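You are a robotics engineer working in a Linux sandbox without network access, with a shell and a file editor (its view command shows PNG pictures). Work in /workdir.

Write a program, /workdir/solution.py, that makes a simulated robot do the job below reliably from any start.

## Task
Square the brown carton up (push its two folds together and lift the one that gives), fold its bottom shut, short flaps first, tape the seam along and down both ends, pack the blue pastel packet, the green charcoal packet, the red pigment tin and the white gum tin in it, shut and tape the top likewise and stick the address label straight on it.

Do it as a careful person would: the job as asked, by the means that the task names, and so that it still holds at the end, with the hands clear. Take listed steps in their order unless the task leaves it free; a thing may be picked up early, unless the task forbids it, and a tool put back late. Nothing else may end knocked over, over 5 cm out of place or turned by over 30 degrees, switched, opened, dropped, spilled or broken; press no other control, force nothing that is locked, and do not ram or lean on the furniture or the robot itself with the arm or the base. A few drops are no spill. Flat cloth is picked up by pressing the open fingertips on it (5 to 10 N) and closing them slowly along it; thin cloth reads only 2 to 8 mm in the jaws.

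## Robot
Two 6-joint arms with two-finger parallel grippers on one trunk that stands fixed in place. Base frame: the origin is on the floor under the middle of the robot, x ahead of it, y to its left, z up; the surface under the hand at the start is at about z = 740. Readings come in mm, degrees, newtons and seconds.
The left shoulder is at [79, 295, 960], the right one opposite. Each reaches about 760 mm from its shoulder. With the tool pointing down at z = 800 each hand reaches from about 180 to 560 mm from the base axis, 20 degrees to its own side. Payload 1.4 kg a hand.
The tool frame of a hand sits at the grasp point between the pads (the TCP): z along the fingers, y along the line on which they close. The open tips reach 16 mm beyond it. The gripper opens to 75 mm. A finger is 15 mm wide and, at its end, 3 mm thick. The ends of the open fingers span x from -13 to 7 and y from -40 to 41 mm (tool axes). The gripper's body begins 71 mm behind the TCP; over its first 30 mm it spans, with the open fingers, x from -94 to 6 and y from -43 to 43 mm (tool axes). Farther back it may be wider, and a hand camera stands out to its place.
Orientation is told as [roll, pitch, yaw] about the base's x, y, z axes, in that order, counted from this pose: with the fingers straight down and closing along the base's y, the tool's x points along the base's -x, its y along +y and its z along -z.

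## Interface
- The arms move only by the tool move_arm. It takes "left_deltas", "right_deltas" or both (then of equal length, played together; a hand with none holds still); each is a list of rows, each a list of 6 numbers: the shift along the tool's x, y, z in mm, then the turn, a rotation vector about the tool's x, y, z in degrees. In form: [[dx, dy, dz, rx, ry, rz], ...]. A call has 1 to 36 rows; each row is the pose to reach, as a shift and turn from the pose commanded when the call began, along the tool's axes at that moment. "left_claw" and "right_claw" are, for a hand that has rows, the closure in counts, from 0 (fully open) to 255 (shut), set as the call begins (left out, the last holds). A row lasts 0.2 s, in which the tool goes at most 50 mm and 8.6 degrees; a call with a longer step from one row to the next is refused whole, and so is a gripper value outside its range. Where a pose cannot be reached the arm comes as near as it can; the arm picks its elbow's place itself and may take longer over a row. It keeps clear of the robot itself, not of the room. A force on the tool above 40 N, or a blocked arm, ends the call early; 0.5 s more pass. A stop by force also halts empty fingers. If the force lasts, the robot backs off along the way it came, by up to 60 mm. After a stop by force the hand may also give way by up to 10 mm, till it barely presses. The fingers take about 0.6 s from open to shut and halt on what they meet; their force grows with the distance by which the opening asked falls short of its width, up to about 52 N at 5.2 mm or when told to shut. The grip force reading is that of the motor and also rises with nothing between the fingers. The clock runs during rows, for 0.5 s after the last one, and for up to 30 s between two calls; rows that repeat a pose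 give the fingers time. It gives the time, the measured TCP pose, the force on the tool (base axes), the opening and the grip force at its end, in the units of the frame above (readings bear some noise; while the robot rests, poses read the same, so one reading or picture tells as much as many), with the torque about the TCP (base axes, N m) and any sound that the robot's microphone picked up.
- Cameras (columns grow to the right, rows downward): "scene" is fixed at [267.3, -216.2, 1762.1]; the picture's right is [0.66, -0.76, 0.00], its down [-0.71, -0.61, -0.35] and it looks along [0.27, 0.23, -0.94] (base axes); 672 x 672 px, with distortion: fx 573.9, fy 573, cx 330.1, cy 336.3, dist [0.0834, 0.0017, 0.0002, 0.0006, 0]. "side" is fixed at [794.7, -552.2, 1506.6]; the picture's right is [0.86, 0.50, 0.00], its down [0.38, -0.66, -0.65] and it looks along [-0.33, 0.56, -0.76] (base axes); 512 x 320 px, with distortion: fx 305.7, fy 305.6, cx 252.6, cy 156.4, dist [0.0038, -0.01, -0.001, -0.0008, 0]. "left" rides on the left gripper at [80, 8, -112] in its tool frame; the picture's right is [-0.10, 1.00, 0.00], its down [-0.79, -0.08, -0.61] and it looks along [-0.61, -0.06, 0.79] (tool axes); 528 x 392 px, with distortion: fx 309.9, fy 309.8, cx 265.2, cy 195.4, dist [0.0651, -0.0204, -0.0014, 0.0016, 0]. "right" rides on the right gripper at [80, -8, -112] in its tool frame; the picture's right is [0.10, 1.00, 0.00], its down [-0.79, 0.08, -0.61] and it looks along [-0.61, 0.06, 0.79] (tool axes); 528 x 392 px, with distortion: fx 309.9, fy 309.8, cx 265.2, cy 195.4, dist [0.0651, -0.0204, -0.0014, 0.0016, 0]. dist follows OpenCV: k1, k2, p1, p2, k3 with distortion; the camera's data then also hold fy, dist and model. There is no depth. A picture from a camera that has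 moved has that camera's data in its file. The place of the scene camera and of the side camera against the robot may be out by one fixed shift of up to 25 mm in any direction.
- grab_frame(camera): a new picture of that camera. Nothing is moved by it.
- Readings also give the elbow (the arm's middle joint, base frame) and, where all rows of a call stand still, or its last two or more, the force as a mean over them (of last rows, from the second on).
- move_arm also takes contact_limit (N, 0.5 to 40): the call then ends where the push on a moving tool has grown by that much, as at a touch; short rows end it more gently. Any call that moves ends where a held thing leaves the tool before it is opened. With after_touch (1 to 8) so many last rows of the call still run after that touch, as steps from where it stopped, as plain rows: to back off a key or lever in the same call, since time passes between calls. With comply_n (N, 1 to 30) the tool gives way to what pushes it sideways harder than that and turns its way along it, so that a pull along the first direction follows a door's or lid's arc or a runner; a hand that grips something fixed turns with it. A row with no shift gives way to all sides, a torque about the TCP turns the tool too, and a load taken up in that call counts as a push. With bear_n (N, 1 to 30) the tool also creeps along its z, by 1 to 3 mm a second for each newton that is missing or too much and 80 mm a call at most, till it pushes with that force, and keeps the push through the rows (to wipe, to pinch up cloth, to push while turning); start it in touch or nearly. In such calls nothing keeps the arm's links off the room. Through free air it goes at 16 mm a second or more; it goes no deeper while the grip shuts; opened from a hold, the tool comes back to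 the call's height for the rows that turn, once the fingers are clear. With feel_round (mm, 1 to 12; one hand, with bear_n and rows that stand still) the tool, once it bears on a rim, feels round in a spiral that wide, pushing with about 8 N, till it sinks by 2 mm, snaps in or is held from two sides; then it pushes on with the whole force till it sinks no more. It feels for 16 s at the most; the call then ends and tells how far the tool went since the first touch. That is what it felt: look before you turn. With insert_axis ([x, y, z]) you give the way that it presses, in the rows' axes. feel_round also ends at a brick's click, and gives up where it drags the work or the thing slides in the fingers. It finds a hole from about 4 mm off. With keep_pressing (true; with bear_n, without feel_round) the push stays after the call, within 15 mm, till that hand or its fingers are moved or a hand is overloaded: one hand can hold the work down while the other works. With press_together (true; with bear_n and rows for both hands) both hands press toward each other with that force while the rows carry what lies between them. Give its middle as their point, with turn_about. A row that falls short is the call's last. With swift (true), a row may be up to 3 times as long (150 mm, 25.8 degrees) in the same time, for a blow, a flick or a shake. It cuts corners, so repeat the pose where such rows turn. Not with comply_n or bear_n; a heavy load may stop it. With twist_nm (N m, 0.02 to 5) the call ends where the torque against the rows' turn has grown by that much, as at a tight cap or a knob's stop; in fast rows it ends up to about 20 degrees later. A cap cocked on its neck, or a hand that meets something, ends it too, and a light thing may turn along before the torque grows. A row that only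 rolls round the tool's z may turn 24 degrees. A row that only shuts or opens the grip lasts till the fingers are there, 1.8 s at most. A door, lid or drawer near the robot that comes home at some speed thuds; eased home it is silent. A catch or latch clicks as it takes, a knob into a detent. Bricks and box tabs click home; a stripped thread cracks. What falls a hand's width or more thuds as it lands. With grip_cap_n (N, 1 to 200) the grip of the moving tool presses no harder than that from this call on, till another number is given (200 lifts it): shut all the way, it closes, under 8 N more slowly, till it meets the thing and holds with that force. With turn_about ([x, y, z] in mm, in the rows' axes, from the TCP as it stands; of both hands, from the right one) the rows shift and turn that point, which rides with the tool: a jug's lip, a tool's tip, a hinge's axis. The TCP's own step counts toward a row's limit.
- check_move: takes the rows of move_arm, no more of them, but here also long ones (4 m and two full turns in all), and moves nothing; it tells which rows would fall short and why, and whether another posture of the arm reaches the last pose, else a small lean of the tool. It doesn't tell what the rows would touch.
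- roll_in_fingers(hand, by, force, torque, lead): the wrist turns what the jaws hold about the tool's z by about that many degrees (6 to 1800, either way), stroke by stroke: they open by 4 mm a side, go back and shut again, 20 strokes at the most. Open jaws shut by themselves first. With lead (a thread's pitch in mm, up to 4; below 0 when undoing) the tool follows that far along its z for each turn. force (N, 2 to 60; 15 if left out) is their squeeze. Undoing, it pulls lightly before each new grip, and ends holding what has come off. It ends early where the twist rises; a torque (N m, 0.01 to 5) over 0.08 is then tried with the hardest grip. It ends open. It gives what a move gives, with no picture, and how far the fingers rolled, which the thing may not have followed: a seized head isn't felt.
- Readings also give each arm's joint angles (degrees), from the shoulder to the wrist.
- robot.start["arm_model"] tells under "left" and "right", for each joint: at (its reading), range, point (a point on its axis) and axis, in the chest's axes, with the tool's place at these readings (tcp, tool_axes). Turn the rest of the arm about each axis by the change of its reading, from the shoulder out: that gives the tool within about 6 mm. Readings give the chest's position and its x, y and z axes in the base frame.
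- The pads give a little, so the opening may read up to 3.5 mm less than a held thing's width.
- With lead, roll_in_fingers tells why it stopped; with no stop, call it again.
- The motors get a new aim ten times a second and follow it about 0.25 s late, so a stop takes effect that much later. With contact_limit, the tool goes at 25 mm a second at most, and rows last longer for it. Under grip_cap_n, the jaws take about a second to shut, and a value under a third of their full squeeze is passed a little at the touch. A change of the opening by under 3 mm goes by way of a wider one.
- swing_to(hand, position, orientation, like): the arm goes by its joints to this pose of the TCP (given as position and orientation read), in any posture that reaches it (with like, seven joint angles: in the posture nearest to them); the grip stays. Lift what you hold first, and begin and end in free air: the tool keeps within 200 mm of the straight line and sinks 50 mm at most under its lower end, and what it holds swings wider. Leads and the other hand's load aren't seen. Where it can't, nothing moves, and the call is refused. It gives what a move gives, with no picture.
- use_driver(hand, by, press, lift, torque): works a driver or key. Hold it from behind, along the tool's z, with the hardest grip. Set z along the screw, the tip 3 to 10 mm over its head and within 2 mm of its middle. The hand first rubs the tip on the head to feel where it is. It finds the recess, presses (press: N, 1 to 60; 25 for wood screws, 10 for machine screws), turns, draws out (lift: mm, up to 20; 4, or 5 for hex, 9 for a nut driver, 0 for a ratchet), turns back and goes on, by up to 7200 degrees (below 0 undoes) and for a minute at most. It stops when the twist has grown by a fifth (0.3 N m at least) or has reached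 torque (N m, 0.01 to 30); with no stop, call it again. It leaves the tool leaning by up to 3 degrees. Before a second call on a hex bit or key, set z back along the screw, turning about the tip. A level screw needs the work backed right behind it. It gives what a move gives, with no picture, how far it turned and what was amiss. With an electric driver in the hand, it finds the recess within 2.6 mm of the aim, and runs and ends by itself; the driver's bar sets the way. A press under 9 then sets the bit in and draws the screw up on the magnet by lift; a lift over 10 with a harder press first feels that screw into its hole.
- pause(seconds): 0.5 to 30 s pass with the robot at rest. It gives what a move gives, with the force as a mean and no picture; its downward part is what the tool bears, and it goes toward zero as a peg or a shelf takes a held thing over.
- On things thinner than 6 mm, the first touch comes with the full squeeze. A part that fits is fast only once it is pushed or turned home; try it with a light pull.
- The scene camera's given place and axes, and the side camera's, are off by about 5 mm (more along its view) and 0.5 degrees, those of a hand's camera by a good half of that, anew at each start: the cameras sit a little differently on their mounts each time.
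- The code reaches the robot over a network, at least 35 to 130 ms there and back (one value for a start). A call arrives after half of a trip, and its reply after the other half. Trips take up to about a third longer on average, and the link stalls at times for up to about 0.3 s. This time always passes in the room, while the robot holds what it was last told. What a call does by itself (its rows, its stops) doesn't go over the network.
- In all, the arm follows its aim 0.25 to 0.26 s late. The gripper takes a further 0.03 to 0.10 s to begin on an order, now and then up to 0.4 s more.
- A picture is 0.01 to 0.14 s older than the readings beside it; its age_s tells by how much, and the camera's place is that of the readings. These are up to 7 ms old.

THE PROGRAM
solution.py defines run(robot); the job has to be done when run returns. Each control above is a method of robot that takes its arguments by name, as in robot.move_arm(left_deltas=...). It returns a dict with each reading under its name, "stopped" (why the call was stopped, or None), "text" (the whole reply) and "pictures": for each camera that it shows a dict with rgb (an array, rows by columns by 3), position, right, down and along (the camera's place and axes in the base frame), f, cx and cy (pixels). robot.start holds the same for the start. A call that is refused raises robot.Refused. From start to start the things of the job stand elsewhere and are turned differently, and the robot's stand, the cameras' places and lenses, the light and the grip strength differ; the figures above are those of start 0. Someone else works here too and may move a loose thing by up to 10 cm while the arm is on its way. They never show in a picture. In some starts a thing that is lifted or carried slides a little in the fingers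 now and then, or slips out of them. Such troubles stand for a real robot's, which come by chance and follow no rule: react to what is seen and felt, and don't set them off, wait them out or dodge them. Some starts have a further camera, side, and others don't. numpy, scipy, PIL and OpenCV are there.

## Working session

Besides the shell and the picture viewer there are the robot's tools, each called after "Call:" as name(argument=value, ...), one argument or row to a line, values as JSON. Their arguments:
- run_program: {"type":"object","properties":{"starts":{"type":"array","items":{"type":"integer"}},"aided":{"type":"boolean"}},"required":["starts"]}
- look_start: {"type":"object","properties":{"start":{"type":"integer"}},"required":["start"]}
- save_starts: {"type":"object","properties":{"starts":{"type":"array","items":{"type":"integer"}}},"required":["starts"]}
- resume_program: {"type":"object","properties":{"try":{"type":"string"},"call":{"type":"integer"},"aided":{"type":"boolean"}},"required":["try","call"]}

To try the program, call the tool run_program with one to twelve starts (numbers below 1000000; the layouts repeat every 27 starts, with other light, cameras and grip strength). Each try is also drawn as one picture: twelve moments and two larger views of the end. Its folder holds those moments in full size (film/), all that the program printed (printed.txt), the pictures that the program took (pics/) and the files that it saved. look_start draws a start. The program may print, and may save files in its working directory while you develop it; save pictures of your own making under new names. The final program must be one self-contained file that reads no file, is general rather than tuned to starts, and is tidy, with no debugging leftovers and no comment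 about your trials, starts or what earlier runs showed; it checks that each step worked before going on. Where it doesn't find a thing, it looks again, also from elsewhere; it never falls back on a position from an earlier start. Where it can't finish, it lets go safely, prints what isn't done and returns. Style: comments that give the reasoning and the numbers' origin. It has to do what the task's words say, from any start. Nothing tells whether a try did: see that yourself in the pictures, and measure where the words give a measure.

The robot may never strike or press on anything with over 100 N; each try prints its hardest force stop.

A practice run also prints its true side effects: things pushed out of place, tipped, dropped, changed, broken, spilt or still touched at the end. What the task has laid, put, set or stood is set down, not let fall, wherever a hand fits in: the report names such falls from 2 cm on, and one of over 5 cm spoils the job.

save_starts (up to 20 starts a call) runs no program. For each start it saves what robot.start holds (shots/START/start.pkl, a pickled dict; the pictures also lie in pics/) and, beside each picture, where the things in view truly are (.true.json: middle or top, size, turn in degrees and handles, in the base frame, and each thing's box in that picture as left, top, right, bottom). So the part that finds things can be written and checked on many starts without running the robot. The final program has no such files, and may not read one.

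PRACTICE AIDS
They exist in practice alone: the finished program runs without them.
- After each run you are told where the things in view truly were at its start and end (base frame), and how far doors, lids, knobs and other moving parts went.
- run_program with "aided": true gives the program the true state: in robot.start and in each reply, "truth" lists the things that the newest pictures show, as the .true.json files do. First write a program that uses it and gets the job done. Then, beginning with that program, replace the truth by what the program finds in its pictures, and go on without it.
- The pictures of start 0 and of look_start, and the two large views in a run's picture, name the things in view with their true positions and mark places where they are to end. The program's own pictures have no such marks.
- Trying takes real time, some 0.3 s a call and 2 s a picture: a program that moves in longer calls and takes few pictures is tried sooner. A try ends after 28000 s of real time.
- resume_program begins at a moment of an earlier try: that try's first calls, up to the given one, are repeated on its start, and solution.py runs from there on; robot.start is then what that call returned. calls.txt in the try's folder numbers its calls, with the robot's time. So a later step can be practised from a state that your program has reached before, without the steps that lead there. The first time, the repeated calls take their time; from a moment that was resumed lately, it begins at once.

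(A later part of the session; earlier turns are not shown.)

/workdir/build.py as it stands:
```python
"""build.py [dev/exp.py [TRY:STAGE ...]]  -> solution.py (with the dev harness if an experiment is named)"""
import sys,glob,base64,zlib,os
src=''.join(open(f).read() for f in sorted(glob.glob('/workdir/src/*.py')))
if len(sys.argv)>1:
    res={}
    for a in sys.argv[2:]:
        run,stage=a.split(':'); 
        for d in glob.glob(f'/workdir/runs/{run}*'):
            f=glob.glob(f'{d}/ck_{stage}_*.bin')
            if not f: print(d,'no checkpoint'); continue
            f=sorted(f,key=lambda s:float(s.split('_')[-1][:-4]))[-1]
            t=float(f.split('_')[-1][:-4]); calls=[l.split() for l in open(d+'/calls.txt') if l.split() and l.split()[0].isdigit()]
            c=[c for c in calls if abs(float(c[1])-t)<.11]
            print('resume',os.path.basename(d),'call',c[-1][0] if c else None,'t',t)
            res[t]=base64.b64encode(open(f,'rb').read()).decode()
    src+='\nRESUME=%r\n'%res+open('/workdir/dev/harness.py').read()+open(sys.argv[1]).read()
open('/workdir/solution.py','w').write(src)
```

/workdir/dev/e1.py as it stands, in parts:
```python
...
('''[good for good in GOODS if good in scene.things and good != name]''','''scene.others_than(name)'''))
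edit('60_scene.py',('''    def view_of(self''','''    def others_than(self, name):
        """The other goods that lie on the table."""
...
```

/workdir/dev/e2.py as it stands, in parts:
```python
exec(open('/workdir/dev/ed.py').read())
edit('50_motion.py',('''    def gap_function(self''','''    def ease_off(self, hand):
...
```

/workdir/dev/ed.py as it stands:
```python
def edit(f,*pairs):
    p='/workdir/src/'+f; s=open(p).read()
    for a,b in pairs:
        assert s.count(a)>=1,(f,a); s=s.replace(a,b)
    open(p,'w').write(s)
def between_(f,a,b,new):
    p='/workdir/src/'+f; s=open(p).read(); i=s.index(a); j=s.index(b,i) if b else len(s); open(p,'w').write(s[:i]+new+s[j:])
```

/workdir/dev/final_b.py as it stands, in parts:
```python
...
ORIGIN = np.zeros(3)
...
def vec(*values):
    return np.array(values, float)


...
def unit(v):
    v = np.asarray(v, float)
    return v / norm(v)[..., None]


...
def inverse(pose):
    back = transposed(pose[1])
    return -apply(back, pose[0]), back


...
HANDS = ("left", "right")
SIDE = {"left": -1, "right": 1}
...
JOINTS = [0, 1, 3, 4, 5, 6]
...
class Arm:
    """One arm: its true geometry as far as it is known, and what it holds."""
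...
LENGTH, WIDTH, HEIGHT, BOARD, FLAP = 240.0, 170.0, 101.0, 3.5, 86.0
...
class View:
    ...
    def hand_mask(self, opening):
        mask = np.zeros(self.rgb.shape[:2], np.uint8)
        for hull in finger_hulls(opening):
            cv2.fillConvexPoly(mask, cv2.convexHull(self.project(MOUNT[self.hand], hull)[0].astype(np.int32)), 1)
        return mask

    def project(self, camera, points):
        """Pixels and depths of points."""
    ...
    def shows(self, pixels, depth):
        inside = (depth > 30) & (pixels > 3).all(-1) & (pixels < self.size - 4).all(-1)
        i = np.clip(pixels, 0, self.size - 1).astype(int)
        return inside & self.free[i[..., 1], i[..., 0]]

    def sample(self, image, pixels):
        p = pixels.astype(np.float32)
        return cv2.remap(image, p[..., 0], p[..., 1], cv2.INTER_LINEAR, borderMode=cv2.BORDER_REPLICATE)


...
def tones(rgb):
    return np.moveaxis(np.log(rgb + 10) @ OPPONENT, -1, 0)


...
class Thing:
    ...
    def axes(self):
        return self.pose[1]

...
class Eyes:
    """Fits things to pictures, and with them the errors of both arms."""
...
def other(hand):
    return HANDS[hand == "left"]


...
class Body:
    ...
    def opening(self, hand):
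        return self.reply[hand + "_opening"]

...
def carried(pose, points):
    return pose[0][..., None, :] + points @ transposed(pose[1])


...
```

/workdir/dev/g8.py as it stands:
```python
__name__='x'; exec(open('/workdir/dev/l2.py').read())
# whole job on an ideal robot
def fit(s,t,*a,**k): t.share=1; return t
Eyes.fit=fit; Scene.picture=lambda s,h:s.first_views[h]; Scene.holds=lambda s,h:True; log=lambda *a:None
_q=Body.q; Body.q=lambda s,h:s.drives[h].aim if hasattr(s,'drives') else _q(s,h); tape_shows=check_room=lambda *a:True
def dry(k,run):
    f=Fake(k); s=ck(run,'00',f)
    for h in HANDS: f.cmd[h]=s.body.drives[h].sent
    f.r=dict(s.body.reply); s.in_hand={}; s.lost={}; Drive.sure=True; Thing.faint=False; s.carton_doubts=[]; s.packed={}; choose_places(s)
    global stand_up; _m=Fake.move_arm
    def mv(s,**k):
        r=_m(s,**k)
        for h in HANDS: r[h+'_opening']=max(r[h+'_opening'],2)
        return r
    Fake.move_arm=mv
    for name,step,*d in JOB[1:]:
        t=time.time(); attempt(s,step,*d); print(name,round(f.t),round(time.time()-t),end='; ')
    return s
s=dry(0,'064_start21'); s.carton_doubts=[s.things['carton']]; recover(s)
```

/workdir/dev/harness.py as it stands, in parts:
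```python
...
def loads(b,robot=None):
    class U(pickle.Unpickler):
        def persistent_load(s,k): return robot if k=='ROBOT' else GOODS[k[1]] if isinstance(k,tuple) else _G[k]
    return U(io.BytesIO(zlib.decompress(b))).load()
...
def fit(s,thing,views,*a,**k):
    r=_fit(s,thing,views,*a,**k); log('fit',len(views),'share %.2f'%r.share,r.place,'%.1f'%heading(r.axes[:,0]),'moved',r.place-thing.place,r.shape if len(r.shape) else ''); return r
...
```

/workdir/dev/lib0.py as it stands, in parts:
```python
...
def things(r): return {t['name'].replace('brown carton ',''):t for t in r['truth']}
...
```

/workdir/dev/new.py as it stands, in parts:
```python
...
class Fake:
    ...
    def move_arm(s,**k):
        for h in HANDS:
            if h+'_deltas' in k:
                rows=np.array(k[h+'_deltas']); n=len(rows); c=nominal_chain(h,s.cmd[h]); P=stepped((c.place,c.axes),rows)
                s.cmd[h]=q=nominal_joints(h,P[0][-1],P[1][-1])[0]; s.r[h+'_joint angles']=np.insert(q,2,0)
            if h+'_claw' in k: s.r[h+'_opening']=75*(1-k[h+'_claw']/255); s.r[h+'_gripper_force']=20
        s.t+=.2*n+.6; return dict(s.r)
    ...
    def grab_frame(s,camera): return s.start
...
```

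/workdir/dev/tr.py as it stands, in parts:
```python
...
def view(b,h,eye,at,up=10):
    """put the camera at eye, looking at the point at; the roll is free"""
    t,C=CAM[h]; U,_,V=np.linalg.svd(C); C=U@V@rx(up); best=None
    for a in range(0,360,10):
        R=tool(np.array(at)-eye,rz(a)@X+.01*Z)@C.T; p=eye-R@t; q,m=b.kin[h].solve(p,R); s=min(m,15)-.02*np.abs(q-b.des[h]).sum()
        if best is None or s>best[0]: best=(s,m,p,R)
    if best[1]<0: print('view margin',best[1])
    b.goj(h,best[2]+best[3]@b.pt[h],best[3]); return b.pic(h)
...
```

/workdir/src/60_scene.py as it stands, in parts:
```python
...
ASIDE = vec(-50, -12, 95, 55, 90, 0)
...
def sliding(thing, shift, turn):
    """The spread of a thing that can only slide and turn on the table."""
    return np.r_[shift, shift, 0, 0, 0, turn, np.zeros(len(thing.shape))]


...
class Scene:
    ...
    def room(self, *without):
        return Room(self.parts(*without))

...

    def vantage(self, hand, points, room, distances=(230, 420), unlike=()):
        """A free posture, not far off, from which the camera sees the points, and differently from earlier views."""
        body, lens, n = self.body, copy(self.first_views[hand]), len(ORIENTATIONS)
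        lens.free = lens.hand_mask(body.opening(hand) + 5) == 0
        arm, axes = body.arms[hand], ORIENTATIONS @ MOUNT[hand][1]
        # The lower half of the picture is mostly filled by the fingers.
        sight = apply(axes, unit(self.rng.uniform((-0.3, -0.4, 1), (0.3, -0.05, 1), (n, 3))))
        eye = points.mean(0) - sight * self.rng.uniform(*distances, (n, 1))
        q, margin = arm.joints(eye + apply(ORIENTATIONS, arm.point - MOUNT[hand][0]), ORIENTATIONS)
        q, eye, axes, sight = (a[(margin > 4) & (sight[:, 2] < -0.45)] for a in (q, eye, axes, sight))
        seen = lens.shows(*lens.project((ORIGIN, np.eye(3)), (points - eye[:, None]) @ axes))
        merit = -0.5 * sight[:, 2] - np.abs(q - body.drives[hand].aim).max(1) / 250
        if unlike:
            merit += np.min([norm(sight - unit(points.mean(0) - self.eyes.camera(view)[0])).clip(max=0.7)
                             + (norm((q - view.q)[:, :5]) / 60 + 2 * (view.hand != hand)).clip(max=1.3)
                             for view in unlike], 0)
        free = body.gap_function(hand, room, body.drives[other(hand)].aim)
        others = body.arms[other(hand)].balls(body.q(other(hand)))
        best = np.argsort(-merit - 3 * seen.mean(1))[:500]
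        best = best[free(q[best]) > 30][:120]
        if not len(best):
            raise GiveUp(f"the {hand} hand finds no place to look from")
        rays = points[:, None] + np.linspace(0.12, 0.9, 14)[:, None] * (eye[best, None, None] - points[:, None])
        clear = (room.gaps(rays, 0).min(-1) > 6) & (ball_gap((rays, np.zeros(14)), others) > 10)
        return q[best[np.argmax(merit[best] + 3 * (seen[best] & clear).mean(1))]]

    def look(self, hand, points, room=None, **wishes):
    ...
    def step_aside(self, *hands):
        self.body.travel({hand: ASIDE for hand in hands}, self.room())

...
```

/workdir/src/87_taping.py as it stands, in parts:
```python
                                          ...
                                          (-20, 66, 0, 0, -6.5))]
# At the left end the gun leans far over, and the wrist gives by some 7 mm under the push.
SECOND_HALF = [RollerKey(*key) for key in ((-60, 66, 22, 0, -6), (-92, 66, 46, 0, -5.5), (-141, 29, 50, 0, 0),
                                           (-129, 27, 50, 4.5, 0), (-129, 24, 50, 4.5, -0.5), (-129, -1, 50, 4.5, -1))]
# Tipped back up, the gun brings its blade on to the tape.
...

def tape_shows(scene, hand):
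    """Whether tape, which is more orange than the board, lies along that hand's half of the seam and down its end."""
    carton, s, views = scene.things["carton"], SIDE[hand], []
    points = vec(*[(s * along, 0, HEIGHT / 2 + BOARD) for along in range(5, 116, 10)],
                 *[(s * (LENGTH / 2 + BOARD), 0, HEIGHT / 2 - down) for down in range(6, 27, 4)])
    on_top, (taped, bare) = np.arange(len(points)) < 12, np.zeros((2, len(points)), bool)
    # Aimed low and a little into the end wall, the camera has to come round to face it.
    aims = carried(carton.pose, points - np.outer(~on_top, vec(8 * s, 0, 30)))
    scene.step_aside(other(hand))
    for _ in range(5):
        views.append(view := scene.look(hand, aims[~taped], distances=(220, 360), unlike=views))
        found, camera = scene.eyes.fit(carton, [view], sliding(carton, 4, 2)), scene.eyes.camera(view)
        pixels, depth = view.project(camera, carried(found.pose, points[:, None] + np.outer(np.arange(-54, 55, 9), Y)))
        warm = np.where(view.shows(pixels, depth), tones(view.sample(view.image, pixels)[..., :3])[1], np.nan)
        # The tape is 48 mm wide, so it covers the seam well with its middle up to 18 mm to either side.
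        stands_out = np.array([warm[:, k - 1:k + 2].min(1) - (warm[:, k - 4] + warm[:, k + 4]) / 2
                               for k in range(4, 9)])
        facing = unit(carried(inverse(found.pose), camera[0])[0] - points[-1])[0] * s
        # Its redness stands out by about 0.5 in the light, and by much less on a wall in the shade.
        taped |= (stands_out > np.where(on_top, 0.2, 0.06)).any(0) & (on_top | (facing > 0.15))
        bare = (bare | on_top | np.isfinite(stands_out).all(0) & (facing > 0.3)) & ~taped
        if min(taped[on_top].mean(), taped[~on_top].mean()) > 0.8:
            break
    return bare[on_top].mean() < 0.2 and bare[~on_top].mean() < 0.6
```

```bash
cd /workdir; cp -r src src_bak_1425; python - <<'E'
exec(open('/workdir/dev/ed.py').read())
edit('60_scene.py',
('''    def vantage(self, hand, points, room, distances=(230, 420), unlike=()):
        """A free posture, not far off, from which the camera sees the points, and differently from earlier views."""
''','''    def vantage(self, hand, points, room, distances=(230, 420), unlike=(), normal=ORIGIN):
        """A free posture, not far off, from which the camera sees the points, and differently from earlier views.

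        With the normal of a wall on which the points lie, the camera faces that wall.
        """
'''),
('''        merit = -0.5 * sight[:, 2] - np.abs(q - body.drives[hand].aim).max(1) / 250
''','''        merit = 4 * (-sight @ normal).clip(max=0.6) - sight[:, 2] / 2 - np.abs(q - body.drives[hand].aim).max(1) / 250
'''))
s=open('/workdir/src/87_taping.py').read()
s=s[:s.index('def tape_shows')]+'''def tape_shows(scene, hand):
    """Whether tape, which is more orange than the board, lies along that hand's half of the seam and down its end."""
    carton, s, views = scene.things["carton"], SIDE[hand], []
    # Close under the top edge, the tape on the flaps could pass for tape on the wall.
    points = vec(*[(s * along, 0, HEIGHT / 2 + BOARD) for along in range(5, 116, 10)],
                 *[(s * (LENGTH / 2 + BOARD), 0, HEIGHT / 2 - down) for down in range(14, 35, 4)])
    across = points[:, None] + np.outer(np.arange(-54, 55, 9), Y)
    on_top, (taped, bare) = np.arange(len(points)) < 12, np.zeros((2, len(points)), bool)
    scene.step_aside(other(hand))
    for _ in range(5):
        views.append(view := scene.look(hand, carried(carton.pose, np.vstack(across[~taped, 1::5])),
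                                        distances=(220, 360), unlike=views,
                                        normal=s * carton.axes[:, 0] * (taped[~on_top].mean() < 0.8)))
        found, camera = scene.eyes.fit(carton, [view], sliding(carton, 4, 2)), scene.eyes.camera(view)
        pixels, depth = view.project(camera, carried(found.pose, across))
        warm = np.where(view.shows(pixels, depth), tones(view.sample(view.image, pixels)[..., :3])[1], np.nan)
        # The tape is 48 mm wide, so it covers the seam well with its middle up to 18 mm to either side.
        stands_out = np.array([warm[:, k - 1:k + 2].min(1) - (warm[:, k - 4] + warm[:, k + 4]) / 2
                               for k in range(4, 9)])
        faced = unit(carried(inverse(found.pose), camera[0])[0] - points[-1])[0] * s > 0.3
        # Its redness stands out by about 0.5 in the light, and by much less on a wall in the shade.
        taped |= (stands_out > np.where(on_top, 0.2, 0.06)).any(0) & (on_top | faced)
        bare = (bare | on_top | np.isfinite(stands_out).all(0) & faced) & ~taped
        if min(taped[on_top].mean(), taped[~on_top].mean()) > 0.8:
            break
    # An end that the pictures leave in doubt is taped once more.
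    return bare[on_top].mean() < 0.2 and (bare if scene.retrying else ~taped)[~on_top].mean() < 0.4
'''
open('/workdir/src/87_taping.py','w').write(s)
E
cat > dev/k3.py <<'E'
import glob,sys,time
NOLOG=1; RESUME={}
exec(''.join(open(f).read() for f in sorted(glob.glob('/workdir/src/*.py')))); exec(open('/workdir/dev/harness.py').read())
for d in sorted(glob.glob('/workdir/runs/091*')):
  line=d[-4:]
  for st in ('06','14'):
    sc=loads(open(glob.glob(d+'/ck_%s_*'%st)[0],'rb').read()); carton=sc.things['carton']
    for hand in HANDS:
        s=SIDE[hand]; b=sc.body
        for h in HANDS:
            q=ASIDE*1.; b.drives[h].aim=q; qq=np.zeros(7); qq[JOINTS]=q; b.reply[h+'_joint angles']=qq
        points = vec(*[(s * along, 0, HEIGHT / 2 + BOARD) for along in range(5, 116, 10)],*[(s * (LENGTH / 2 + BOARD), 0, HEIGHT / 2 - down) for down in range(14, 35, 4)])
        across = points[:, None] + np.outer(np.arange(-54, 55, 9), Y)
        q=sc.vantage(hand,carried(carton.pose,np.vstack(across[:,1::5])),sc.room(),distances=(220,360),normal=s*carton.axes[:,0])
        cam=b.arms[hand].camera(q); lens=copy(sc.first_views[hand]); lens.free=lens.hand_mask(b.opening(hand)+5)==0
        seen=lens.shows(*lens.project(cam,carried(carton.pose,across)))
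        line+=' | %s f %.2f top %.2f wall %.2f'%(hand[0],unit(carried(inverse(carton.pose),cam[0])[0]-points[-1])[0]*s,seen[:12].mean(),seen[12:].mean())
  print(line,flush=True)
E
time python dev/k3.py
cat > solution.py <<'E'
import numpy as np, cv2
def run(robot):
    r=robot.start
    print({k:v for k,v in r.items() if k.startswith('right_') or k.startswith('left_') or k=='heard'})
    for c in ('scene','side','left','right'):
        try: p=robot.grab_frame(camera=c)
        except Exception as e: print(c,e); continue
        for t in p.get('truth',[]):
            if c=='scene' and ('gun' in t['name'] or t['name']=='brown carton' or 'tape' in t['name'] or 'left' in t['name']): print(t)
E
```

```text
1002 | l f 0.45 top 1.00 wall 1.00 | r f 0.43 top 1.00 wall 1.00 | l f 0.54 top 1.00 wall 1.00 | r f 0.49 top 0.96 wall 1.00
1004 | l f 0.54 top 0.99 wall 0.96 | r f 0.40 top 0.97 wall 0.91 | l f 0.58 top 0.99 wall 0.92 | r f 0.35 top 0.99 wall 1.00
1006 | l f 0.46 top 1.00 wall 1.00 | r f 0.39 top 1.00 wall 0.96 | l f 0.55 top 1.00 wall 0.97 | r f 0.46 top 0.92 wall 1.00
1007 | l f 0.62 top 1.00 wall 1.00 | r f 0.46 top 0.98 wall 0.92 | l f 0.55 top 1.00 wall 0.96 | r f 0.44 top 0.93 wall 1.00
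1008 | l f 0.50 top 1.00 wall 1.00 | r f 0.47 top 0.97 wall 0.94 | l f 0.50 top 1.00 wall 1.00 | r f 0.45 top 0.99 wall 1.00
1009 | l f 0.48 top 1.00 wall 1.00 | r f 0.43 top 0.99 wall 0.96 | l f 0.48 top 1.00 wall 1.00 | r f 0.50 top 0.99 wall 1.00
1010 | l f 0.49 top 1.00 wall 1.00 | r f 0.48 top 0.97 wall 1.00 | l f 0.55 top 1.00 wall 0.97 | r f 0.45 top 0.92 wall 1.00
1011 | l f 0.46 top 1.00 wall 1.00 | r f 0.49 top 0.92 wall 1.00 | l f 0.49 top 1.00 wall 1.00 | r f 0.45 top 0.99 wall 1.00
rt80 | l f 0.53 top 1.00 wall 1.00 | r f 0.48 top 0.99 wall 1.00 | l f 0.49 top 1.00 wall 1.00 | r f 0.44 top 0.96 wall 1.00
rt81 | l f 0.49 top 1.00 wall 1.00 | r f 0.46 top 0.97 wall 1.00 | l f 0.60 top 1.00 wall 1.00 | r f 0.47 top 0.98 wall 0.67
rt82 | l f 0.45 top 1.00 wall 1.00 | r f 0.49 top 0.92 wall 1.00 | l f 0.46 top 1.00 wall 1.00 | r f 0.46 top 0.99 wall 1.00
rt83 | l f 0.44 top 1.00 wall 1.00 | r f 0.51 top 1.00 wall 1.00 | l f 0.48 top 1.00 wall 1.00 | r f 0.47 top 0.96 wall 1.00
real	0m17.274s
user	0m13.155s
sys	0m2.667s
```

Call:
resume_program(
  try="092_start1014",
  call=251,
  aided=true,
)

```text
start 1014: the program ran to its end; ended at 513 s after 4 calls; force stops 0; side effects: parcel back bottom is still touched; parcel gun is still touched; picture: runs/094_start1014/film.png
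truly, at the start (base frame, mm): brown carton middle [503.0, -73.0, 742.0], turned -83.0 degrees; blue pastel packet middle [523.0, 331.0, 752.0], turned 20.0 degrees; brown carton inside top [459.0, -78.0, 828.0], turned -83.0 degrees; green charcoal packet middle [421.0, 214.0, 751.0], turned -87.0 degrees; red pigment tin middle [560.0, 113.0, 761.0], turned 32.0 degrees; white gum tin middle [489.0, 229.0, 758.0], turned 30.0 degrees; address label middle [680.0, 152.0, 815.0], turned -95.0 degrees; brown carton left bottom flap middle [410.0, -49.0, 749.0], turned to 0.0 degrees (shut 90.0, open 0.0); brown carton front bottom flap middle [410.0, -84.0, 742.0], turned to 0.0 degrees (shut 90.0, open 0.0); brown carton back bottom flap middle [430.0, -253.0, 752.0], turned to 0.0 degrees (shut 90.0, open 0.0); brown carton left wall middle [499.0, -38.0, 749.0], turned to 2.0 degrees (shut 90.0, open 0.0); brown carton right bottom flap middle [438.0, -287.0, 745.0], turned to -0.0 degrees (shut 90.0, open 0.0); brown carton back wall middle [523.0, -242.0, 752.0], turned to 178.0 degrees (shut 90.0, open 0.0); brown carton left top flap middle [588.0, -28.0, 749.0], turned to 0.0 degrees (shut 90.0, open 0.0); brown carton front top flap middle [596.0, -62.0, 742.0], turned to 0.0 degrees (shut 90.0, open 0.0); brown carton back top flap middle [616.0, -231.0, 752.0], turned to 0.0 degrees (shut 90.0, open 0.0)
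truly, at the end (base frame, mm): brown carton middle [391.0, -137.0, 876.0], turned -40.0 degrees; blue pastel packet middle [523.0, 331.0, 752.0], turned 20.0 degrees; brown carton inside top [448.0, -71.0, 921.0], turned -40.0 degrees; green charcoal packet middle [421.0, 214.0, 751.0], turned -87.0 degrees; red pigment tin middle [462.0, 481.0, 761.0], turned 93.0 degrees; white gum tin middle [517.0, 161.0, 758.0], turned 34.0 degrees; address label middle [680.0, 152.0, 815.0], turned -95.0 degrees; brown carton back bottom flap middle [481.0, -42.0, 927.0], turned to 90.5 degrees (shut 90.0, open 0.0); brown carton back wall middle [509.0, -9.0, 876.0], turned to 92.3 degrees (shut 90.0, open 0.0); red tape gun middle [295.0, 74.0, 1012.0], turned -36.0 degrees; brown carton left bottom flap middle [389.0, -23.0, 919.0], turned to 95.7 degrees (shut 90.0, open 0.0); brown carton front bottom flap middle [419.0, -104.0, 927.0], turned to 90.4 degrees (shut 90.0, open 0.0); brown carton left wall middle [357.0, 6.0, 876.0], turned to 87.7 degrees (shut 90.0, open 0.0); brown carton back top flap middle [510.0, -8.0, 783.0], turned to -1.7 degrees (shut 90.0, open 0.0); brown carton left top flap middle [358.0, 5.0, 786.0], turned to 0.8 degrees (shut 90.0, open 0.0); brown carton right top flap middle [543.0, -152.0, 786.0], turned to 0.0 degrees (shut 90.0, open 0.0)
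truly, parts that move: brown carton left bottom flap turns from 90 (shut) to 0 (open) degrees: 0 at the start, 0 to 158.8 on the way, 95.7 at the end; brown carton front bottom flap turns from 90 (shut) to 0 (open) degrees: 0 at the start, -6.8 to 90.4 on the way, 90.4 at the end; brown carton back bottom flap turns from 90 (shut) to 0 (open) degrees: 0 at the start, -22.4 to 90.5 on the way, 90.5 at the end; brown carton left wall turns from 90 (shut) to 0 (open) degrees: 2 at the start, 2 to 135 on the way, 87.7 at the end; brown carton right bottom flap turns from 90 (shut) to 0 (open) degrees: -0 at the start, -0 to 166.5 on the way, 100.4 at the end; brown carton back wall turns from 90 (shut) to 0 (open) degrees: 178 at the start, 45 to 178 on the way, 92.3 at the end; brown carton left top flap turns from 90 (shut) to 0 (open) degrees: 0 at the start, 0 to 0.9 on the way, 0.8 at the end; brown carton front top flap turns from 90 (shut) to 0 (open) degrees: 0 at the start, -0.9 to 4.4 on the way, -0.1 at the end
{'left_position': [488.8, -9.4, 946.1], 'left_orientation': [-55.0, -35.1, -30.4], 'left_ft_force': [4.4, -1.9, 13.1], 'left_moment': [-0.08, 0.14, 0.03], 'left_opening': 0.0, 'left_gripper_force': 0.1, 'left_joint angles': [20.7, 54.6, 0.0, 47.9, 55.6, 30.3, -15.7], 'left_elbow': [279.9, 217.2, 1113.0], 'right_position': [261.0, 100.2, 1037.4], 'right_orientation': [-83.6, -36.2, 131.3], 'right_ft_force': [-2.3, 3.7, -0.6], 'right_moment': [0.49, 0.84, 0.05], 'right_opening': 21.8, 'right_gripper_force': 56.6, 'right_joint angles': [78.9, 2.3, 0.0, 134.5, -40.5, 123.7, -50.1], 'right_elbow': [65.9, -270.0, 1224.0]}
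{'name': 'brown carton', 'centre': [391.0, -137.0, 876.0], 'size': [240.0, 101.0, 4.0], 'yaw': -40.0, 'tilt': 90, 'foot_top_z': [826.0, 927.0]}
{'name': 'red tape gun', 'centre': [295.0, 74.0, 1012.0], 'size': [307.0, 125.0, 58.0], 'yaw': -36.0, 'tilt': 91, 'foot_top_z': [867.0, 1158.0], 'handles': [[228.0, 124.0, 1058.0]]}
{'name': 'brown carton left bottom flap', 'centre': [389.0, -23.0, 919.0], 'handles': [[433.0, -26.0, 915.0]], 'moves': 'turns', 'axis': [0.68, 0.74, 0.0], 'pivot': [357.0, 6.0, 923.0], 'now': 95.7, 'shut_open': [90.0, 0.0]}
{'name': 'brown carton left wall', 'centre': [357.0, 6.0, 876.0], 'moves': 'turns', 'axis': [0.0, 0.0, 1.0], 'pivot': [416.0, 67.0, 876.0], 'now': 87.7, 'shut_open': [90.0, 0.0]}
{'name': 'brown carton left top flap', 'centre': [358.0, 5.0, 786.0], 'handles': [[358.0, 5.0, 752.0]], 'moves': 'turns', 'axis': [-0.68, -0.74, 0.0], 'pivot': [357.0, 6.0, 830.0], 'now': 0.8, 'shut_open': [90.0, 0.0]}
```

```bash
cd /workdir; python build.py; ls runs/094_start1014/pics runs/094_start1014/film; python - <<'E'
import cv2,glob,numpy as np
f=sorted(glob.glob('/workdir/runs/094_start1014/pics/*.png')); f=[x for x in f if not x.split('/')[-1].startswith('000')] or f
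ims=[cv2.imread(x) for x in f[-4:]]
o=[]
for x,i in zip(f[-4:],ims):
    if 'scene' in x: i=i[250:500,130:465]
    o.append(cv2.resize(i,(600,440),interpolation=cv2.INTER_CUBIC))
o+=[0*o[0]]*(4-len(o))
cv2.imwrite('/workdir/v/a.png',np.vstack([np.hstack(o[:2]),np.hstack(o[2:])]))
E
grep -n "def gun_parts" -A22 src/35_things.py; grep -n "TAPING_GRASP\b.*=\|ROLLER" src/*.py | head
```

```text
runs/094_start1014/film:
00_0s.png
01_28s.png
02_45s.png
03_88s.png
04_120s.png
05_158s.png
06_189s.png
07_236s.png
08_298s.png
09_375s.png
10_440s.png
11_513s.png

runs/094_start1014/pics:
292_scene.json
292_scene.png
293_side.json
293_side.png
294_left.json
294_left.png
295_right.json
295_right.png
src/85_gun.py:13:TAPING_GRASP = vec(-190, 33.5, -18.5), about(1, -8) @ np.diag([1.0, -1, -1])
```

View /workdir/v/a.png

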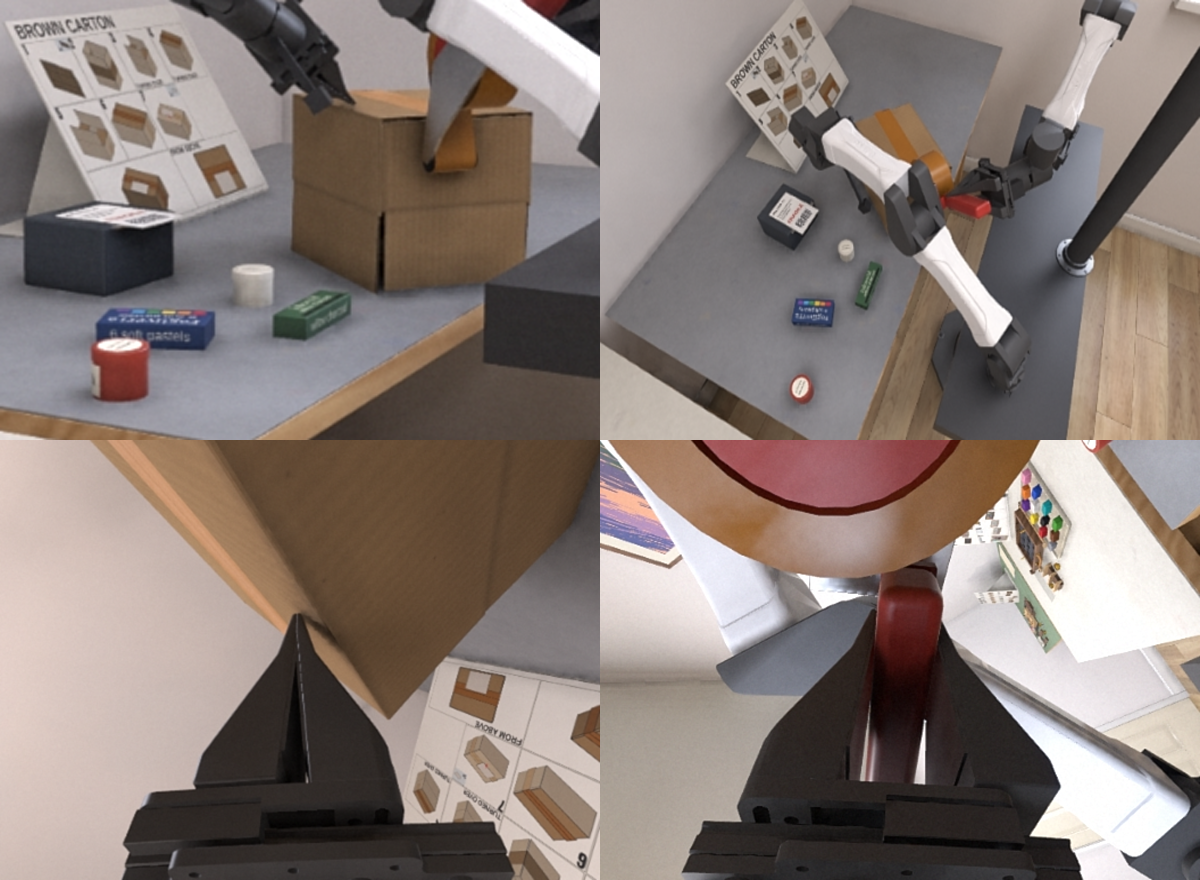

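```bash
cd /workdir; cat > solution.py <<'E'
import numpy as np, cv2
from scipy.spatial.transform import Rotation as Ro
def run(robot):
    r=robot.start
    R=Ro.from_euler('xyz',r['right_orientation'],degrees=True).as_matrix()@np.diag([-1.,1,-1])
    u=np.array([np.cos(np.radians(40)),-np.sin(np.radians(40)),0]); d=R.T@u
    for k in range(8):
        p=robot.grab_frame(camera='scene'); T={t['name']:t for t in p['truth']}; g=T['red tape gun']
        print(k*4,'centre',np.dot(g['centre'],u).round(1),g['centre'][2],'handle',np.dot(g['handles'][0],u).round(1),g['handles'][0][2],'foot',g['foot_top_z'],'wall',np.dot(T['brown carton left wall']['centre'],u).round(1),'tcp',np.dot(r['right_position'],u).round(1),r['right_orientation'],r['right_ft_force'],r['right_moment'])
        r=robot.move_arm(right_deltas=[list(d*2)+[0,0,0]]+[list(d*4)+[0,0,0]]*2)
E
```

```text
(no output)
```

Call:
resume_program(
  try="092_start1014",
  call=251,
  aided=true,
)

```text
start 1014: the program ran to its end; ended at 523 s after 16 calls; force stops 0; side effects: parcel back bottom is still touched; parcel gun is still touched; picture: runs/095_start1014/film.png
truly, at the start (base frame, mm): brown carton middle [503.0, -73.0, 742.0], turned -83.0 degrees; blue pastel packet middle [523.0, 331.0, 752.0], turned 20.0 degrees; brown carton inside top [459.0, -78.0, 828.0], turned -83.0 degrees; green charcoal packet middle [421.0, 214.0, 751.0], turned -87.0 degrees; red pigment tin middle [560.0, 113.0, 761.0], turned 32.0 degrees; white gum tin middle [489.0, 229.0, 758.0], turned 30.0 degrees; address label middle [680.0, 152.0, 815.0], turned -95.0 degrees; brown carton left bottom flap middle [410.0, -49.0, 749.0], turned to 0.0 degrees (shut 90.0, open 0.0); brown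 carton front bottom flap middle [410.0, -84.0, 742.0], turned to 0.0 degrees (shut 90.0, open 0.0); brown carton back bottom flap middle [430.0, -253.0, 752.0], turned to 0.0 degrees (shut 90.0, open 0.0); brown carton left wall middle [499.0, -38.0, 749.0], turned to 2.0 degrees (shut 90.0, open 0.0); brown carton right bottom flap middle [438.0, -287.0, 745.0], turned to -0.0 degrees (shut 90.0, open 0.0); brown carton back wall middle [523.0, -242.0, 752.0], turned to 178.0 degrees (shut 90.0, open 0.0); brown carton left top flap middle [588.0, -28.0, 749.0], turned to 0.0 degrees (shut 90.0, open 0.0); brown carton front top flap middle [596.0, -62.0, 742.0], turned to 0.0 degrees (shut 90.0, open 0.0); brown carton back top flap middle [616.0, -231.0, 752.0], turned to 0.0 degrees (shut 90.0, open 0.0)
truly, at the end (base frame, mm): brown carton middle [404.0, -145.0, 876.0], turned -37.0 degrees; blue pastel packet middle [523.0, 331.0, 752.0], turned 20.0 degrees; brown carton inside top [456.0, -75.0, 921.0], turned -37.0 degrees; green charcoal packet middle [421.0, 214.0, 751.0], turned -87.0 degrees; red pigment tin middle [462.0, 481.0, 761.0], turned 93.0 degrees; white gum tin middle [517.0, 161.0, 758.0], turned 34.0 degrees; address label middle [680.0, 152.0, 815.0], turned -95.0 degrees; brown carton back bottom flap middle [487.0, -44.0, 927.0], turned to 90.5 degrees (shut 90.0, open 0.0); brown carton back wall middle [513.0, -9.0, 876.0], turned to 92.2 degrees (shut 90.0, open 0.0); red tape gun middle [306.0, 62.0, 1002.0], turned -36.0 degrees; brown carton left bottom flap middle [394.0, -31.0, 919.0], turned to 95.7 degrees (shut 90.0, open 0.0); brown carton front bottom flap middle [430.0, -110.0, 927.0], turned to 90.3 degrees (shut 90.0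, open 0.0); brown carton left wall middle [361.0, -4.0, 876.0], turned to 87.8 degrees (shut 90.0, open 0.0); brown carton back top flap middle [513.0, -8.0, 783.0], turned to -1.5 degrees (shut 90.0, open 0.0); brown carton left top flap middle [361.0, -5.0, 787.0], turned to 0.8 degrees (shut 90.0, open 0.0); brown carton right top flap middle [556.0, -150.0, 787.0], turned to 0.0 degrees (shut 90.0, open 0.0)
truly, parts that move: brown carton left bottom flap turns from 90 (shut) to 0 (open) degrees: 0 at the start, 0 to 95.7 on the way, 95.7 at the end; brown carton front bottom flap turns from 90 (shut) to 0 (open) degrees: 0 at the start, 0 to 90.4 on the way, 90.3 at the end; brown carton back bottom flap turns from 90 (shut) to 0 (open) degrees: 0 at the start, 0 to 90.5 on the way, 90.5 at the end; brown carton left wall turns from 90 (shut) to 0 (open) degrees: 2 at the start, 2 to 87.8 on the way, 87.8 at the end; brown carton right bottom flap turns from 90 (shut) to 0 (open) degrees: -0 at the start, -0 to -0 on the way, -0 at the end; brown carton back wall turns from 90 (shut) to 0 (open) degrees: 178 at the start, 92.2 to 178 on the way, 92.2 at the end; brown carton left top flap turns from 90 (shut) to 0 (open) degrees: 0 at the start, 0 to 0.8 on the way, 0.8 at the end; brown carton front top flap turns from 90 (shut) to 0 (open) degrees: 0 at the start, 0 to 0 on the way, 0 at the end
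0 centre 178.4 1012.0 handle 95.0 1058.0 foot [867.0, 1158.0] wall 269.6 tcp 135.5 [-83.6, -36.2, 131.3] [-2.3, 3.7, -0.6] [0.49, 0.84, 0.05]
4 centre 178.4 1012.0 handle 95.6 1058.0 foot [866.0, 1158.0] wall 269.6 tcp 136.3 [-84.0, -36.5, 131.4] [-3.8, 4.7, -0.8] [0.56, 0.8, 0.12]
8 centre 179.1 1012.0 handle 96.2 1058.0 foot [865.0, 1158.0] wall 269.6 tcp 136.9 [-84.2, -36.6, 131.4] [-5.0, 6.3, -1.7] [0.59, 0.82, 0.0]
12 centre 179.7 1011.0 handle 96.9 1057.0 foot [864.0, 1157.0] wall 269.6 tcp 138.3 [-84.3, -36.8, 131.4] [-6.5, 8.0, -1.9] [0.66, 0.88, -0.09]
16 centre 180.5 1006.0 handle 98.3 1053.0 foot [859.0, 1153.0] wall 269.6 tcp 139.4 [-83.8, -37.1, 131.5] [-5.8, 8.8, -2.5] [0.68, 0.91, -0.07]
20 centre 181.9 1004.0 handle 100.5 1052.0 foot [856.0, 1152.0] wall 269.6 tcp 141.5 [-83.5, -37.6, 131.6] [-6.4, 10.4, -2.9] [0.75, 0.99, -0.11]
24 centre 183.3 1004.0 handle 102.5 1053.0 foot [855.0, 1153.0] wall 269.6 tcp 143.4 [-83.6, -38.3, 132.0] [-6.2, 9.7, -2.8] [0.72, 1.06, -0.14]
28 centre 185.5 1004.0 handle 105.3 1055.0 foot [854.0, 1154.0] wall 270.3 tcp 146.0 [-83.7, -38.8, 132.2] [-6.7, 9.9, -2.7] [0.86, 1.12, -0.2]
```

```bash
cd /workdir; python - <<'E'
exec(open('/workdir/dev/ed.py').read())
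edit('87_taping.py',
('''# At the left end the gun leans far over, and the wrist gives by some 7 mm under the push.
''','''# At the left end the gun leans far over, and the wrist gives by some 7 mm under the push.  The joints' friction takes
# up to 2 N of it, and the carton slides at about 10 N.
'''),
('(-129, 27, 50, 4.5, 0), (-129, 24, 50, 4.5, -0.5), (-129, -1, 50, 4.5, -1))]','(-129, 27, 50, 5.5, 0), (-129, 24, 50, 5.5, -0.5), (-129, -1, 50, 5.5, -1))]'))
E
cat > dev/k4.py <<'E'
import glob,sys
NOLOG=1; RESUME={}
exec(''.join(open(f).read() for f in sorted(glob.glob('/workdir/src/*.py')))); exec(open('/workdir/dev/harness.py').read())
from itertools import groupby
class S: pass
H0=HEIGHT
for d in sorted(glob.glob('/workdir/runs/091*')):
    V,_=loads(open(d+'/views.bin','rb').read()); V=[(t,loads(b)) for t,n,b in V if 'tape_shows' in n]; line=d[-4:]
    for (h,top),g in groupby(V,key=lambda v:(v[1][0].hand,'green packet' not in v[1][3])):
        g=[x[1] for x in g]; arms={k:Arm(k) for k in HANDS}
        for k in HANDS: arms[k].errors=g[0][1][k]
        sc=S(); sc.eyes=Eyes(arms); sc.eyes.cov=g[0][2]; sc.things=g[0][3]; sc.step_aside=lambda h:0; sc.retrying=False
        it=iter([x[0] for x in g]*5); n=[0]
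        def look(hand,p,**k): assert p.ndim==2 and len(p) and k['normal'].shape==(3,); n[0]+=1; return next(it)
        sc.look=look
        line+=' %s%s %s/%d/%d'%(h[0],'BT'[top],tape_shows(sc,h),n[0],len(g))
    print(line,flush=True)
E
python dev/k4.py; python build.py; awk 'length>120' solution.py; python dev/g8.py 2>&1 | tail -5; python build.py; cp solution.py dev/final_c.py
```

```text
1002 lB True/1/1 rB True/2/2 lT True/1/1 rT True/2/2
1004 lB True/2/2 rB False/5/5 lT True/1/1 rT True/2/2
1006 lB True/3/3 rB True/2/2 lT True/1/1 rT True/2/2
1007 lB True/3/3 rB True/3/3 lT True/1/1 rT True/3/3
1008 lB True/1/1 rB True/2/2 lT True/2/2 rT True/2/2
1009 lB True/3/3 rB True/2/2 lT True/2/2 rT True/3/3
1010 lB True/1/1 rB True/3/3 lT True/1/1 rT True/3/3
1011 lB True/1/1 rB True/2/2 lT True/2/2 rT True/2/2
rt80 lB True/1/1 rB True/2/2 lT True/2/2 rT True/2/2
rt81 lB True/1/1 rB True/2/2 lT True/1/1 rT True/4/4
rt82 lB True/2/2 rB True/2/2 lT True/2/2 rT True/2/2
rt83 lB True/1/1 rB True/2/2 lT True/2/2 rT False/5/5
clear the table 79 6; square the carton up 128 2; stand the carton up 152 1; fold the short bottom flaps 198 12; fold the long bottom flaps 248 6; tape the bottom 369 6; turn the carton over 440 3; pack the blue packet 466 0; pack the green packet 495 0; pack the red tin 523 1; pack the white tin 553 1; fold the short top flaps 618 12; fold the long top flaps 666 5; tape the top 770 4; put the gun back 788 0; lay the label on 907 3; press the label on 959 0; 
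```

Call:
run_program(
  starts=[1024,1025,1026,1027,1028,1029,1030,1031,1032,1033,1034,1035],
)

```text
start 1024: the program ran to its end; ended at 1427 s after 717 calls; force stops 0; side effects: none; picture: runs/096_start1024/film.png
truly, at the start (base frame, mm): brown carton middle [407.0, -102.0, 742.0], turned -97.0 degrees; blue pastel packet middle [400.0, 126.0, 752.0], turned -97.0 degrees; brown carton inside top [363.0, -97.0, 828.0], turned -97.0 degrees; green charcoal packet middle [312.0, 226.0, 751.0], turned -106.0 degrees; red pigment tin middle [516.0, 79.0, 761.0], turned 12.0 degrees; white gum tin middle [564.0, 304.0, 758.0], turned -19.0 degrees; address label middle [597.0, 106.0, 815.0], turned -90.0 degrees; brown carton front bottom flap middle [314.0, -91.0, 742.0], turned to 0.0 degrees (shut 90.0, open 0.0); brown carton left bottom flap middle [322.0, -57.0, 749.0], turned to 0.0 degrees (shut 90.0, open 0.0); brown carton back bottom flap middle [295.0, -260.0, 752.0], turned to 0.0 degrees (shut 90.0, open 0.0); brown carton left wall middle [411.0, -67.0, 749.0], turned to 2.0 degrees (shut 90.0, open 0.0); brown carton back wall middle [388.0, -271.0, 752.0], turned to 178.0 degrees (shut 90.0, open 0.0); brown carton right bottom flap middle [295.0, -295.0, 745.0], turned to -0.0 degrees (shut 90.0, open 0.0); brown carton right wall middle [384.0, -306.0, 745.0], turned to 2.0 degrees (shut 90.0, open 0.0); brown carton left top flap middle [501.0, -77.0, 749.0], turned to 0.0 degrees (shut 90.0, open 0.0); brown carton front top flap middle [501.0, -113.0, 742.0], turned to 0.0 degrees (shut 90.0, open 0.0)
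truly, at the end (base frame, mm): brown carton middle [529.0, -95.0, 792.0], turned -39.0 degrees; blue pastel packet middle [507.0, -150.0, 758.0], turned -36.0 degrees; brown carton inside top [474.0, -162.0, 748.0], turned -39.0 degrees; green charcoal packet middle [469.0, -193.0, 758.0], turned 141.0 degrees; red pigment tin middle [497.0, -137.0, 790.0], turned -27.0 degrees; white gum tin middle [458.0, -190.0, 787.0], turned -58.0 degrees; address label middle [450.0, -190.0, 845.0], turned -129.0 degrees; red tape gun middle [476.0, -485.0, 769.0], turned 11.0 degrees
truly, parts that move: brown carton front bottom flap turns from 90 (shut) to 0 (open) degrees: 0 at the start, -8.2 to 90.5 on the way, 90 at the end; brown carton left bottom flap turns from 90 (shut) to 0 (open) degrees: 0 at the start, 0 to 162 on the way, 89.7 at the end; brown carton back bottom flap turns from 90 (shut) to 0 (open) degrees: 0 at the start, -29 to 90.5 on the way, 90 at the end; brown carton left wall turns from 90 (shut) to 0 (open) degrees: 2 at the start, 2 to 135 on the way, 87.7 at the end; brown carton back wall turns from 90 (shut) to 0 (open) degrees: 178 at the start, 45 to 178 on the way, 92.3 at the end; brown carton right bottom flap turns from 90 (shut) to 0 (open) degrees: -0 at the start, -0 to 163 on the way, 89.7 at the end; brown carton right wall turns from 90 (shut) to 0 (open) degrees: 2 at the start, 2 to 135 on the way, 87.7 at the end; brown carton left top flap turns from 90 (shut) to 0 (open) degrees: 0 at the start, 0 to 161.4 on the way, 97.4 at the end
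the red tin was no longer in its place; trying again

start 1025: the program ran to its end; ended at 1444 s after 757 calls; force stops 0; side effects: none; picture: runs/096_start1025/film.png
truly, at the start (base frame, mm): brown carton middle [404.0, -208.0, 742.0], turned -67.0 degrees; blue pastel packet middle [415.0, -5.0, 752.0], turned -87.0 degrees; brown carton inside top [363.0, -226.0, 828.0], turned -67.0 degrees; green charcoal packet middle [314.0, 44.0, 751.0], turned -86.0 degrees; red pigment tin middle [604.0, 138.0, 761.0], turned -66.0 degrees; white gum tin middle [503.0, 18.0, 758.0], turned 99.0 degrees; address label middle [630.0, -23.0, 815.0], turned -108.0 degrees; brown carton left bottom flap middle [307.0, -211.0, 749.0], turned to 0.0 degrees (shut 90.0, open 0.0); brown carton front bottom flap middle [317.0, -245.0, 742.0], turned to 0.0 degrees (shut 90.0, open 0.0); brown carton left wall middle [390.0, -176.0, 749.0], turned to 2.0 degrees (shut 90.0, open 0.0); brown carton back bottom flap middle [384.0, -401.0, 752.0], turned to 0.0 degrees (shut 90.0, open 0.0); brown carton back wall middle [471.0, -364.0, 752.0], turned to 178.0 degrees (shut 90.0, open 0.0); brown carton left top flap middle [473.0, -140.0, 749.0], turned to 0.0 degrees (shut 90.0, open 0.0); brown carton front top flap middle [490.0, -171.0, 742.0], turned to 0.0 degrees (shut 90.0, open 0.0); brown carton back top flap middle [557.0, -327.0, 752.0], turned to 0.0 degrees (shut 90.0, open 0.0); green half stick middle [467.0, 759.0, 752.0], turned -88.0 degrees
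truly, at the end (base frame, mm): brown carton middle [511.0, -198.0, 792.0], turned -61.0 degrees; blue pastel packet middle [468.0, -240.0, 758.0], turned -58.0 degrees; brown carton inside top [435.0, -240.0, 748.0], turned -61.0 degrees; green charcoal packet middle [416.0, -268.0, 758.0], turned -57.0 degrees; red pigment tin middle [465.0, -229.0, 790.0], turned -143.0 degrees; white gum tin middle [413.0, -262.0, 787.0], turned 35.0 degrees; address label middle [401.0, -262.0, 845.0], turned -150.0 degrees; brown carton back top flap middle [400.0, -267.0, 843.0], turned to 89.9 degrees (shut 90.0, open 0.0); red tape gun middle [474.0, -636.0, 769.0], turned 10.0 degrees; brown carton right top flap middle [474.0, -313.0, 832.0], turned to 99.9 degrees (shut 90.0, open 0.0); brown carton back wall middle [362.0, -288.0, 792.0], turned to 92.3 degrees (shut 90.0, open 0.0); brown carton right wall middle [496.0, -349.0, 792.0], turned to 87.7 degrees (shut 90.0, open 0.0); green half stick middle [467.0, 759.0, 752.0], turned -88.0 degrees
truly, parts that move: brown carton left bottom flap turns from 90 (shut) to 0 (open) degrees: 0 at the start, 0 to 164.2 on the way, 89.7 at the end; brown carton front bottom flap turns from 90 (shut) to 0 (open) degrees: 0 at the start, -6.9 to 90.5 on the way, 90 at the end; brown carton left wall turns from 90 (shut) to 0 (open) degrees: 2 at the start, 2 to 135 on the way, 87.7 at the end; brown carton back bottom flap turns from 90 (shut) to 0 (open) degrees: 0 at the start, -22.9 to 90.5 on the way, 90 at the end; brown carton back wall turns from 90 (shut) to 0 (open) degrees: 178 at the start, 45 to 178 on the way, 92.3 at the end; brown carton left top flap turns from 90 (shut) to 0 (open) degrees: 0 at the start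, 0 to 160.1 on the way, 96.6 at the end; brown carton front top flap turns from 90 (shut) to 0 (open) degrees: 0 at the start, -5.5 to 90.4 on the way, 90.2 at the end; brown carton back top flap turns from 90 (shut) to 0 (open) degrees: 0 at the start, -7.1 to 90.3 on the way, 89.9 at the end

start 1026: the program ran to its end; ended at 1585 s after 820 calls; force stops 1, the hardest at 40 N; side effects: none; picture: runs/096_start1026/film.png
truly, at the start (base frame, mm): brown carton middle [450.0, -11.0, 742.0], turned -94.0 degrees; blue pastel packet middle [522.0, 183.0, 752.0], turned 84.0 degrees; brown carton inside top [405.0, -9.0, 828.0], turned -94.0 degrees; green charcoal packet middle [449.0, 226.0, 751.0], turned -95.0 degrees; red pigment tin middle [548.0, 316.0, 761.0], turned -129.0 degrees; white gum tin middle [680.0, 86.0, 758.0], turned 86.0 degrees; address label middle [644.0, 208.0, 815.0], turned -85.0 degrees; brown carton back bottom flap middle [345.0, -175.0, 752.0], turned to 0.0 degrees (shut 90.0, open 0.0); brown carton front bottom flap middle [356.0, -5.0, 742.0], turned to 0.0 degrees (shut 90.0, open 0.0); brown carton left bottom flap middle [362.0, 29.0, 749.0], turned to 0.0 degrees (shut 90.0, open 0.0); brown carton right bottom flap middle [347.0, -210.0, 745.0], turned to -0.0 degrees (shut 90.0, open 0.0); brown carton back wall middle [439.0, -181.0, 752.0], turned to 178.0 degrees (shut 90.0, open 0.0); brown carton left wall middle [452.0, 24.0, 749.0], turned to 2.0 degrees (shut 90.0, open 0.0); brown carton right wall middle [437.0, -216.0, 745.0], turned to 2.0 degrees (shut 90.0, open 0.0); brown carton back top flap middle [532.0, -187.0, 752.0], turned to 0.0 degrees (shut 90.0, open 0.0);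 brown carton front top flap middle [543.0, -17.0, 742.0], turned to 0.0 degrees (shut 90.0, open 0.0)
truly, at the end (base frame, mm): brown carton middle [540.0, -12.0, 792.0], turned -42.0 degrees; blue pastel packet middle [517.0, -62.0, 758.0], turned 140.0 degrees; brown carton inside top [482.0, -77.0, 748.0], turned -42.0 degrees; green charcoal packet middle [474.0, -103.0, 758.0], turned 137.0 degrees; red pigment tin middle [506.0, -54.0, 790.0], turned -171.0 degrees; white gum tin middle [462.0, -102.0, 787.0], turned 44.0 degrees; address label middle [460.0, -103.0, 845.0], turned -131.0 degrees; red tape gun middle [474.0, -433.0, 769.0], turned 9.0 degrees
truly, parts that move: brown carton back bottom flap turns from 90 (shut) to 0 (open) degrees: 0 at the start, -30.8 to 90.5 on the way, 90 at the end; brown carton front bottom flap turns from 90 (shut) to 0 (open) degrees: 0 at the start, -8.3 to 90.5 on the way, 90 at the end; brown carton left bottom flap turns from 90 (shut) to 0 (open) degrees: 0 at the start, 0 to 162.5 on the way, 89.7 at the end; brown carton right bottom flap turns from 90 (shut) to 0 (open) degrees: -0 at the start, -0 to 166.3 on the way, 89.7 at the end; brown carton back wall turns from 90 (shut) to 0 (open) degrees: 178 at the start, 45 to 178 on the way, 92.3 at the end; brown carton left wall turns from 90 (shut) to 0 (open) degrees: 2 at the start, 2 to 135 on the way, 87.7 at the end; brown carton right wall turns from 90 (shut) to 0 (open) degrees: 2 at the start, 2 to 135 on the way, 87.7 at the end; brown carton back top flap turns from 90 (shut) to 0 (open) degrees: 0 at the start, -6.7 to 90.5 on the way, 90.3 at the end
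a move was stopped: stopped in row 4 (left hand): the force on the tool passed its limit at 40 N (the readings are from after the stop); the commanded pose is now the measured one; trying again
the tape does not show all along the seam and down both ends; trying again

start 1027: the program ran to its end; ended at 1417 s after 744 calls; force stops 0; side effects: none; picture: runs/096_start1027/film.png
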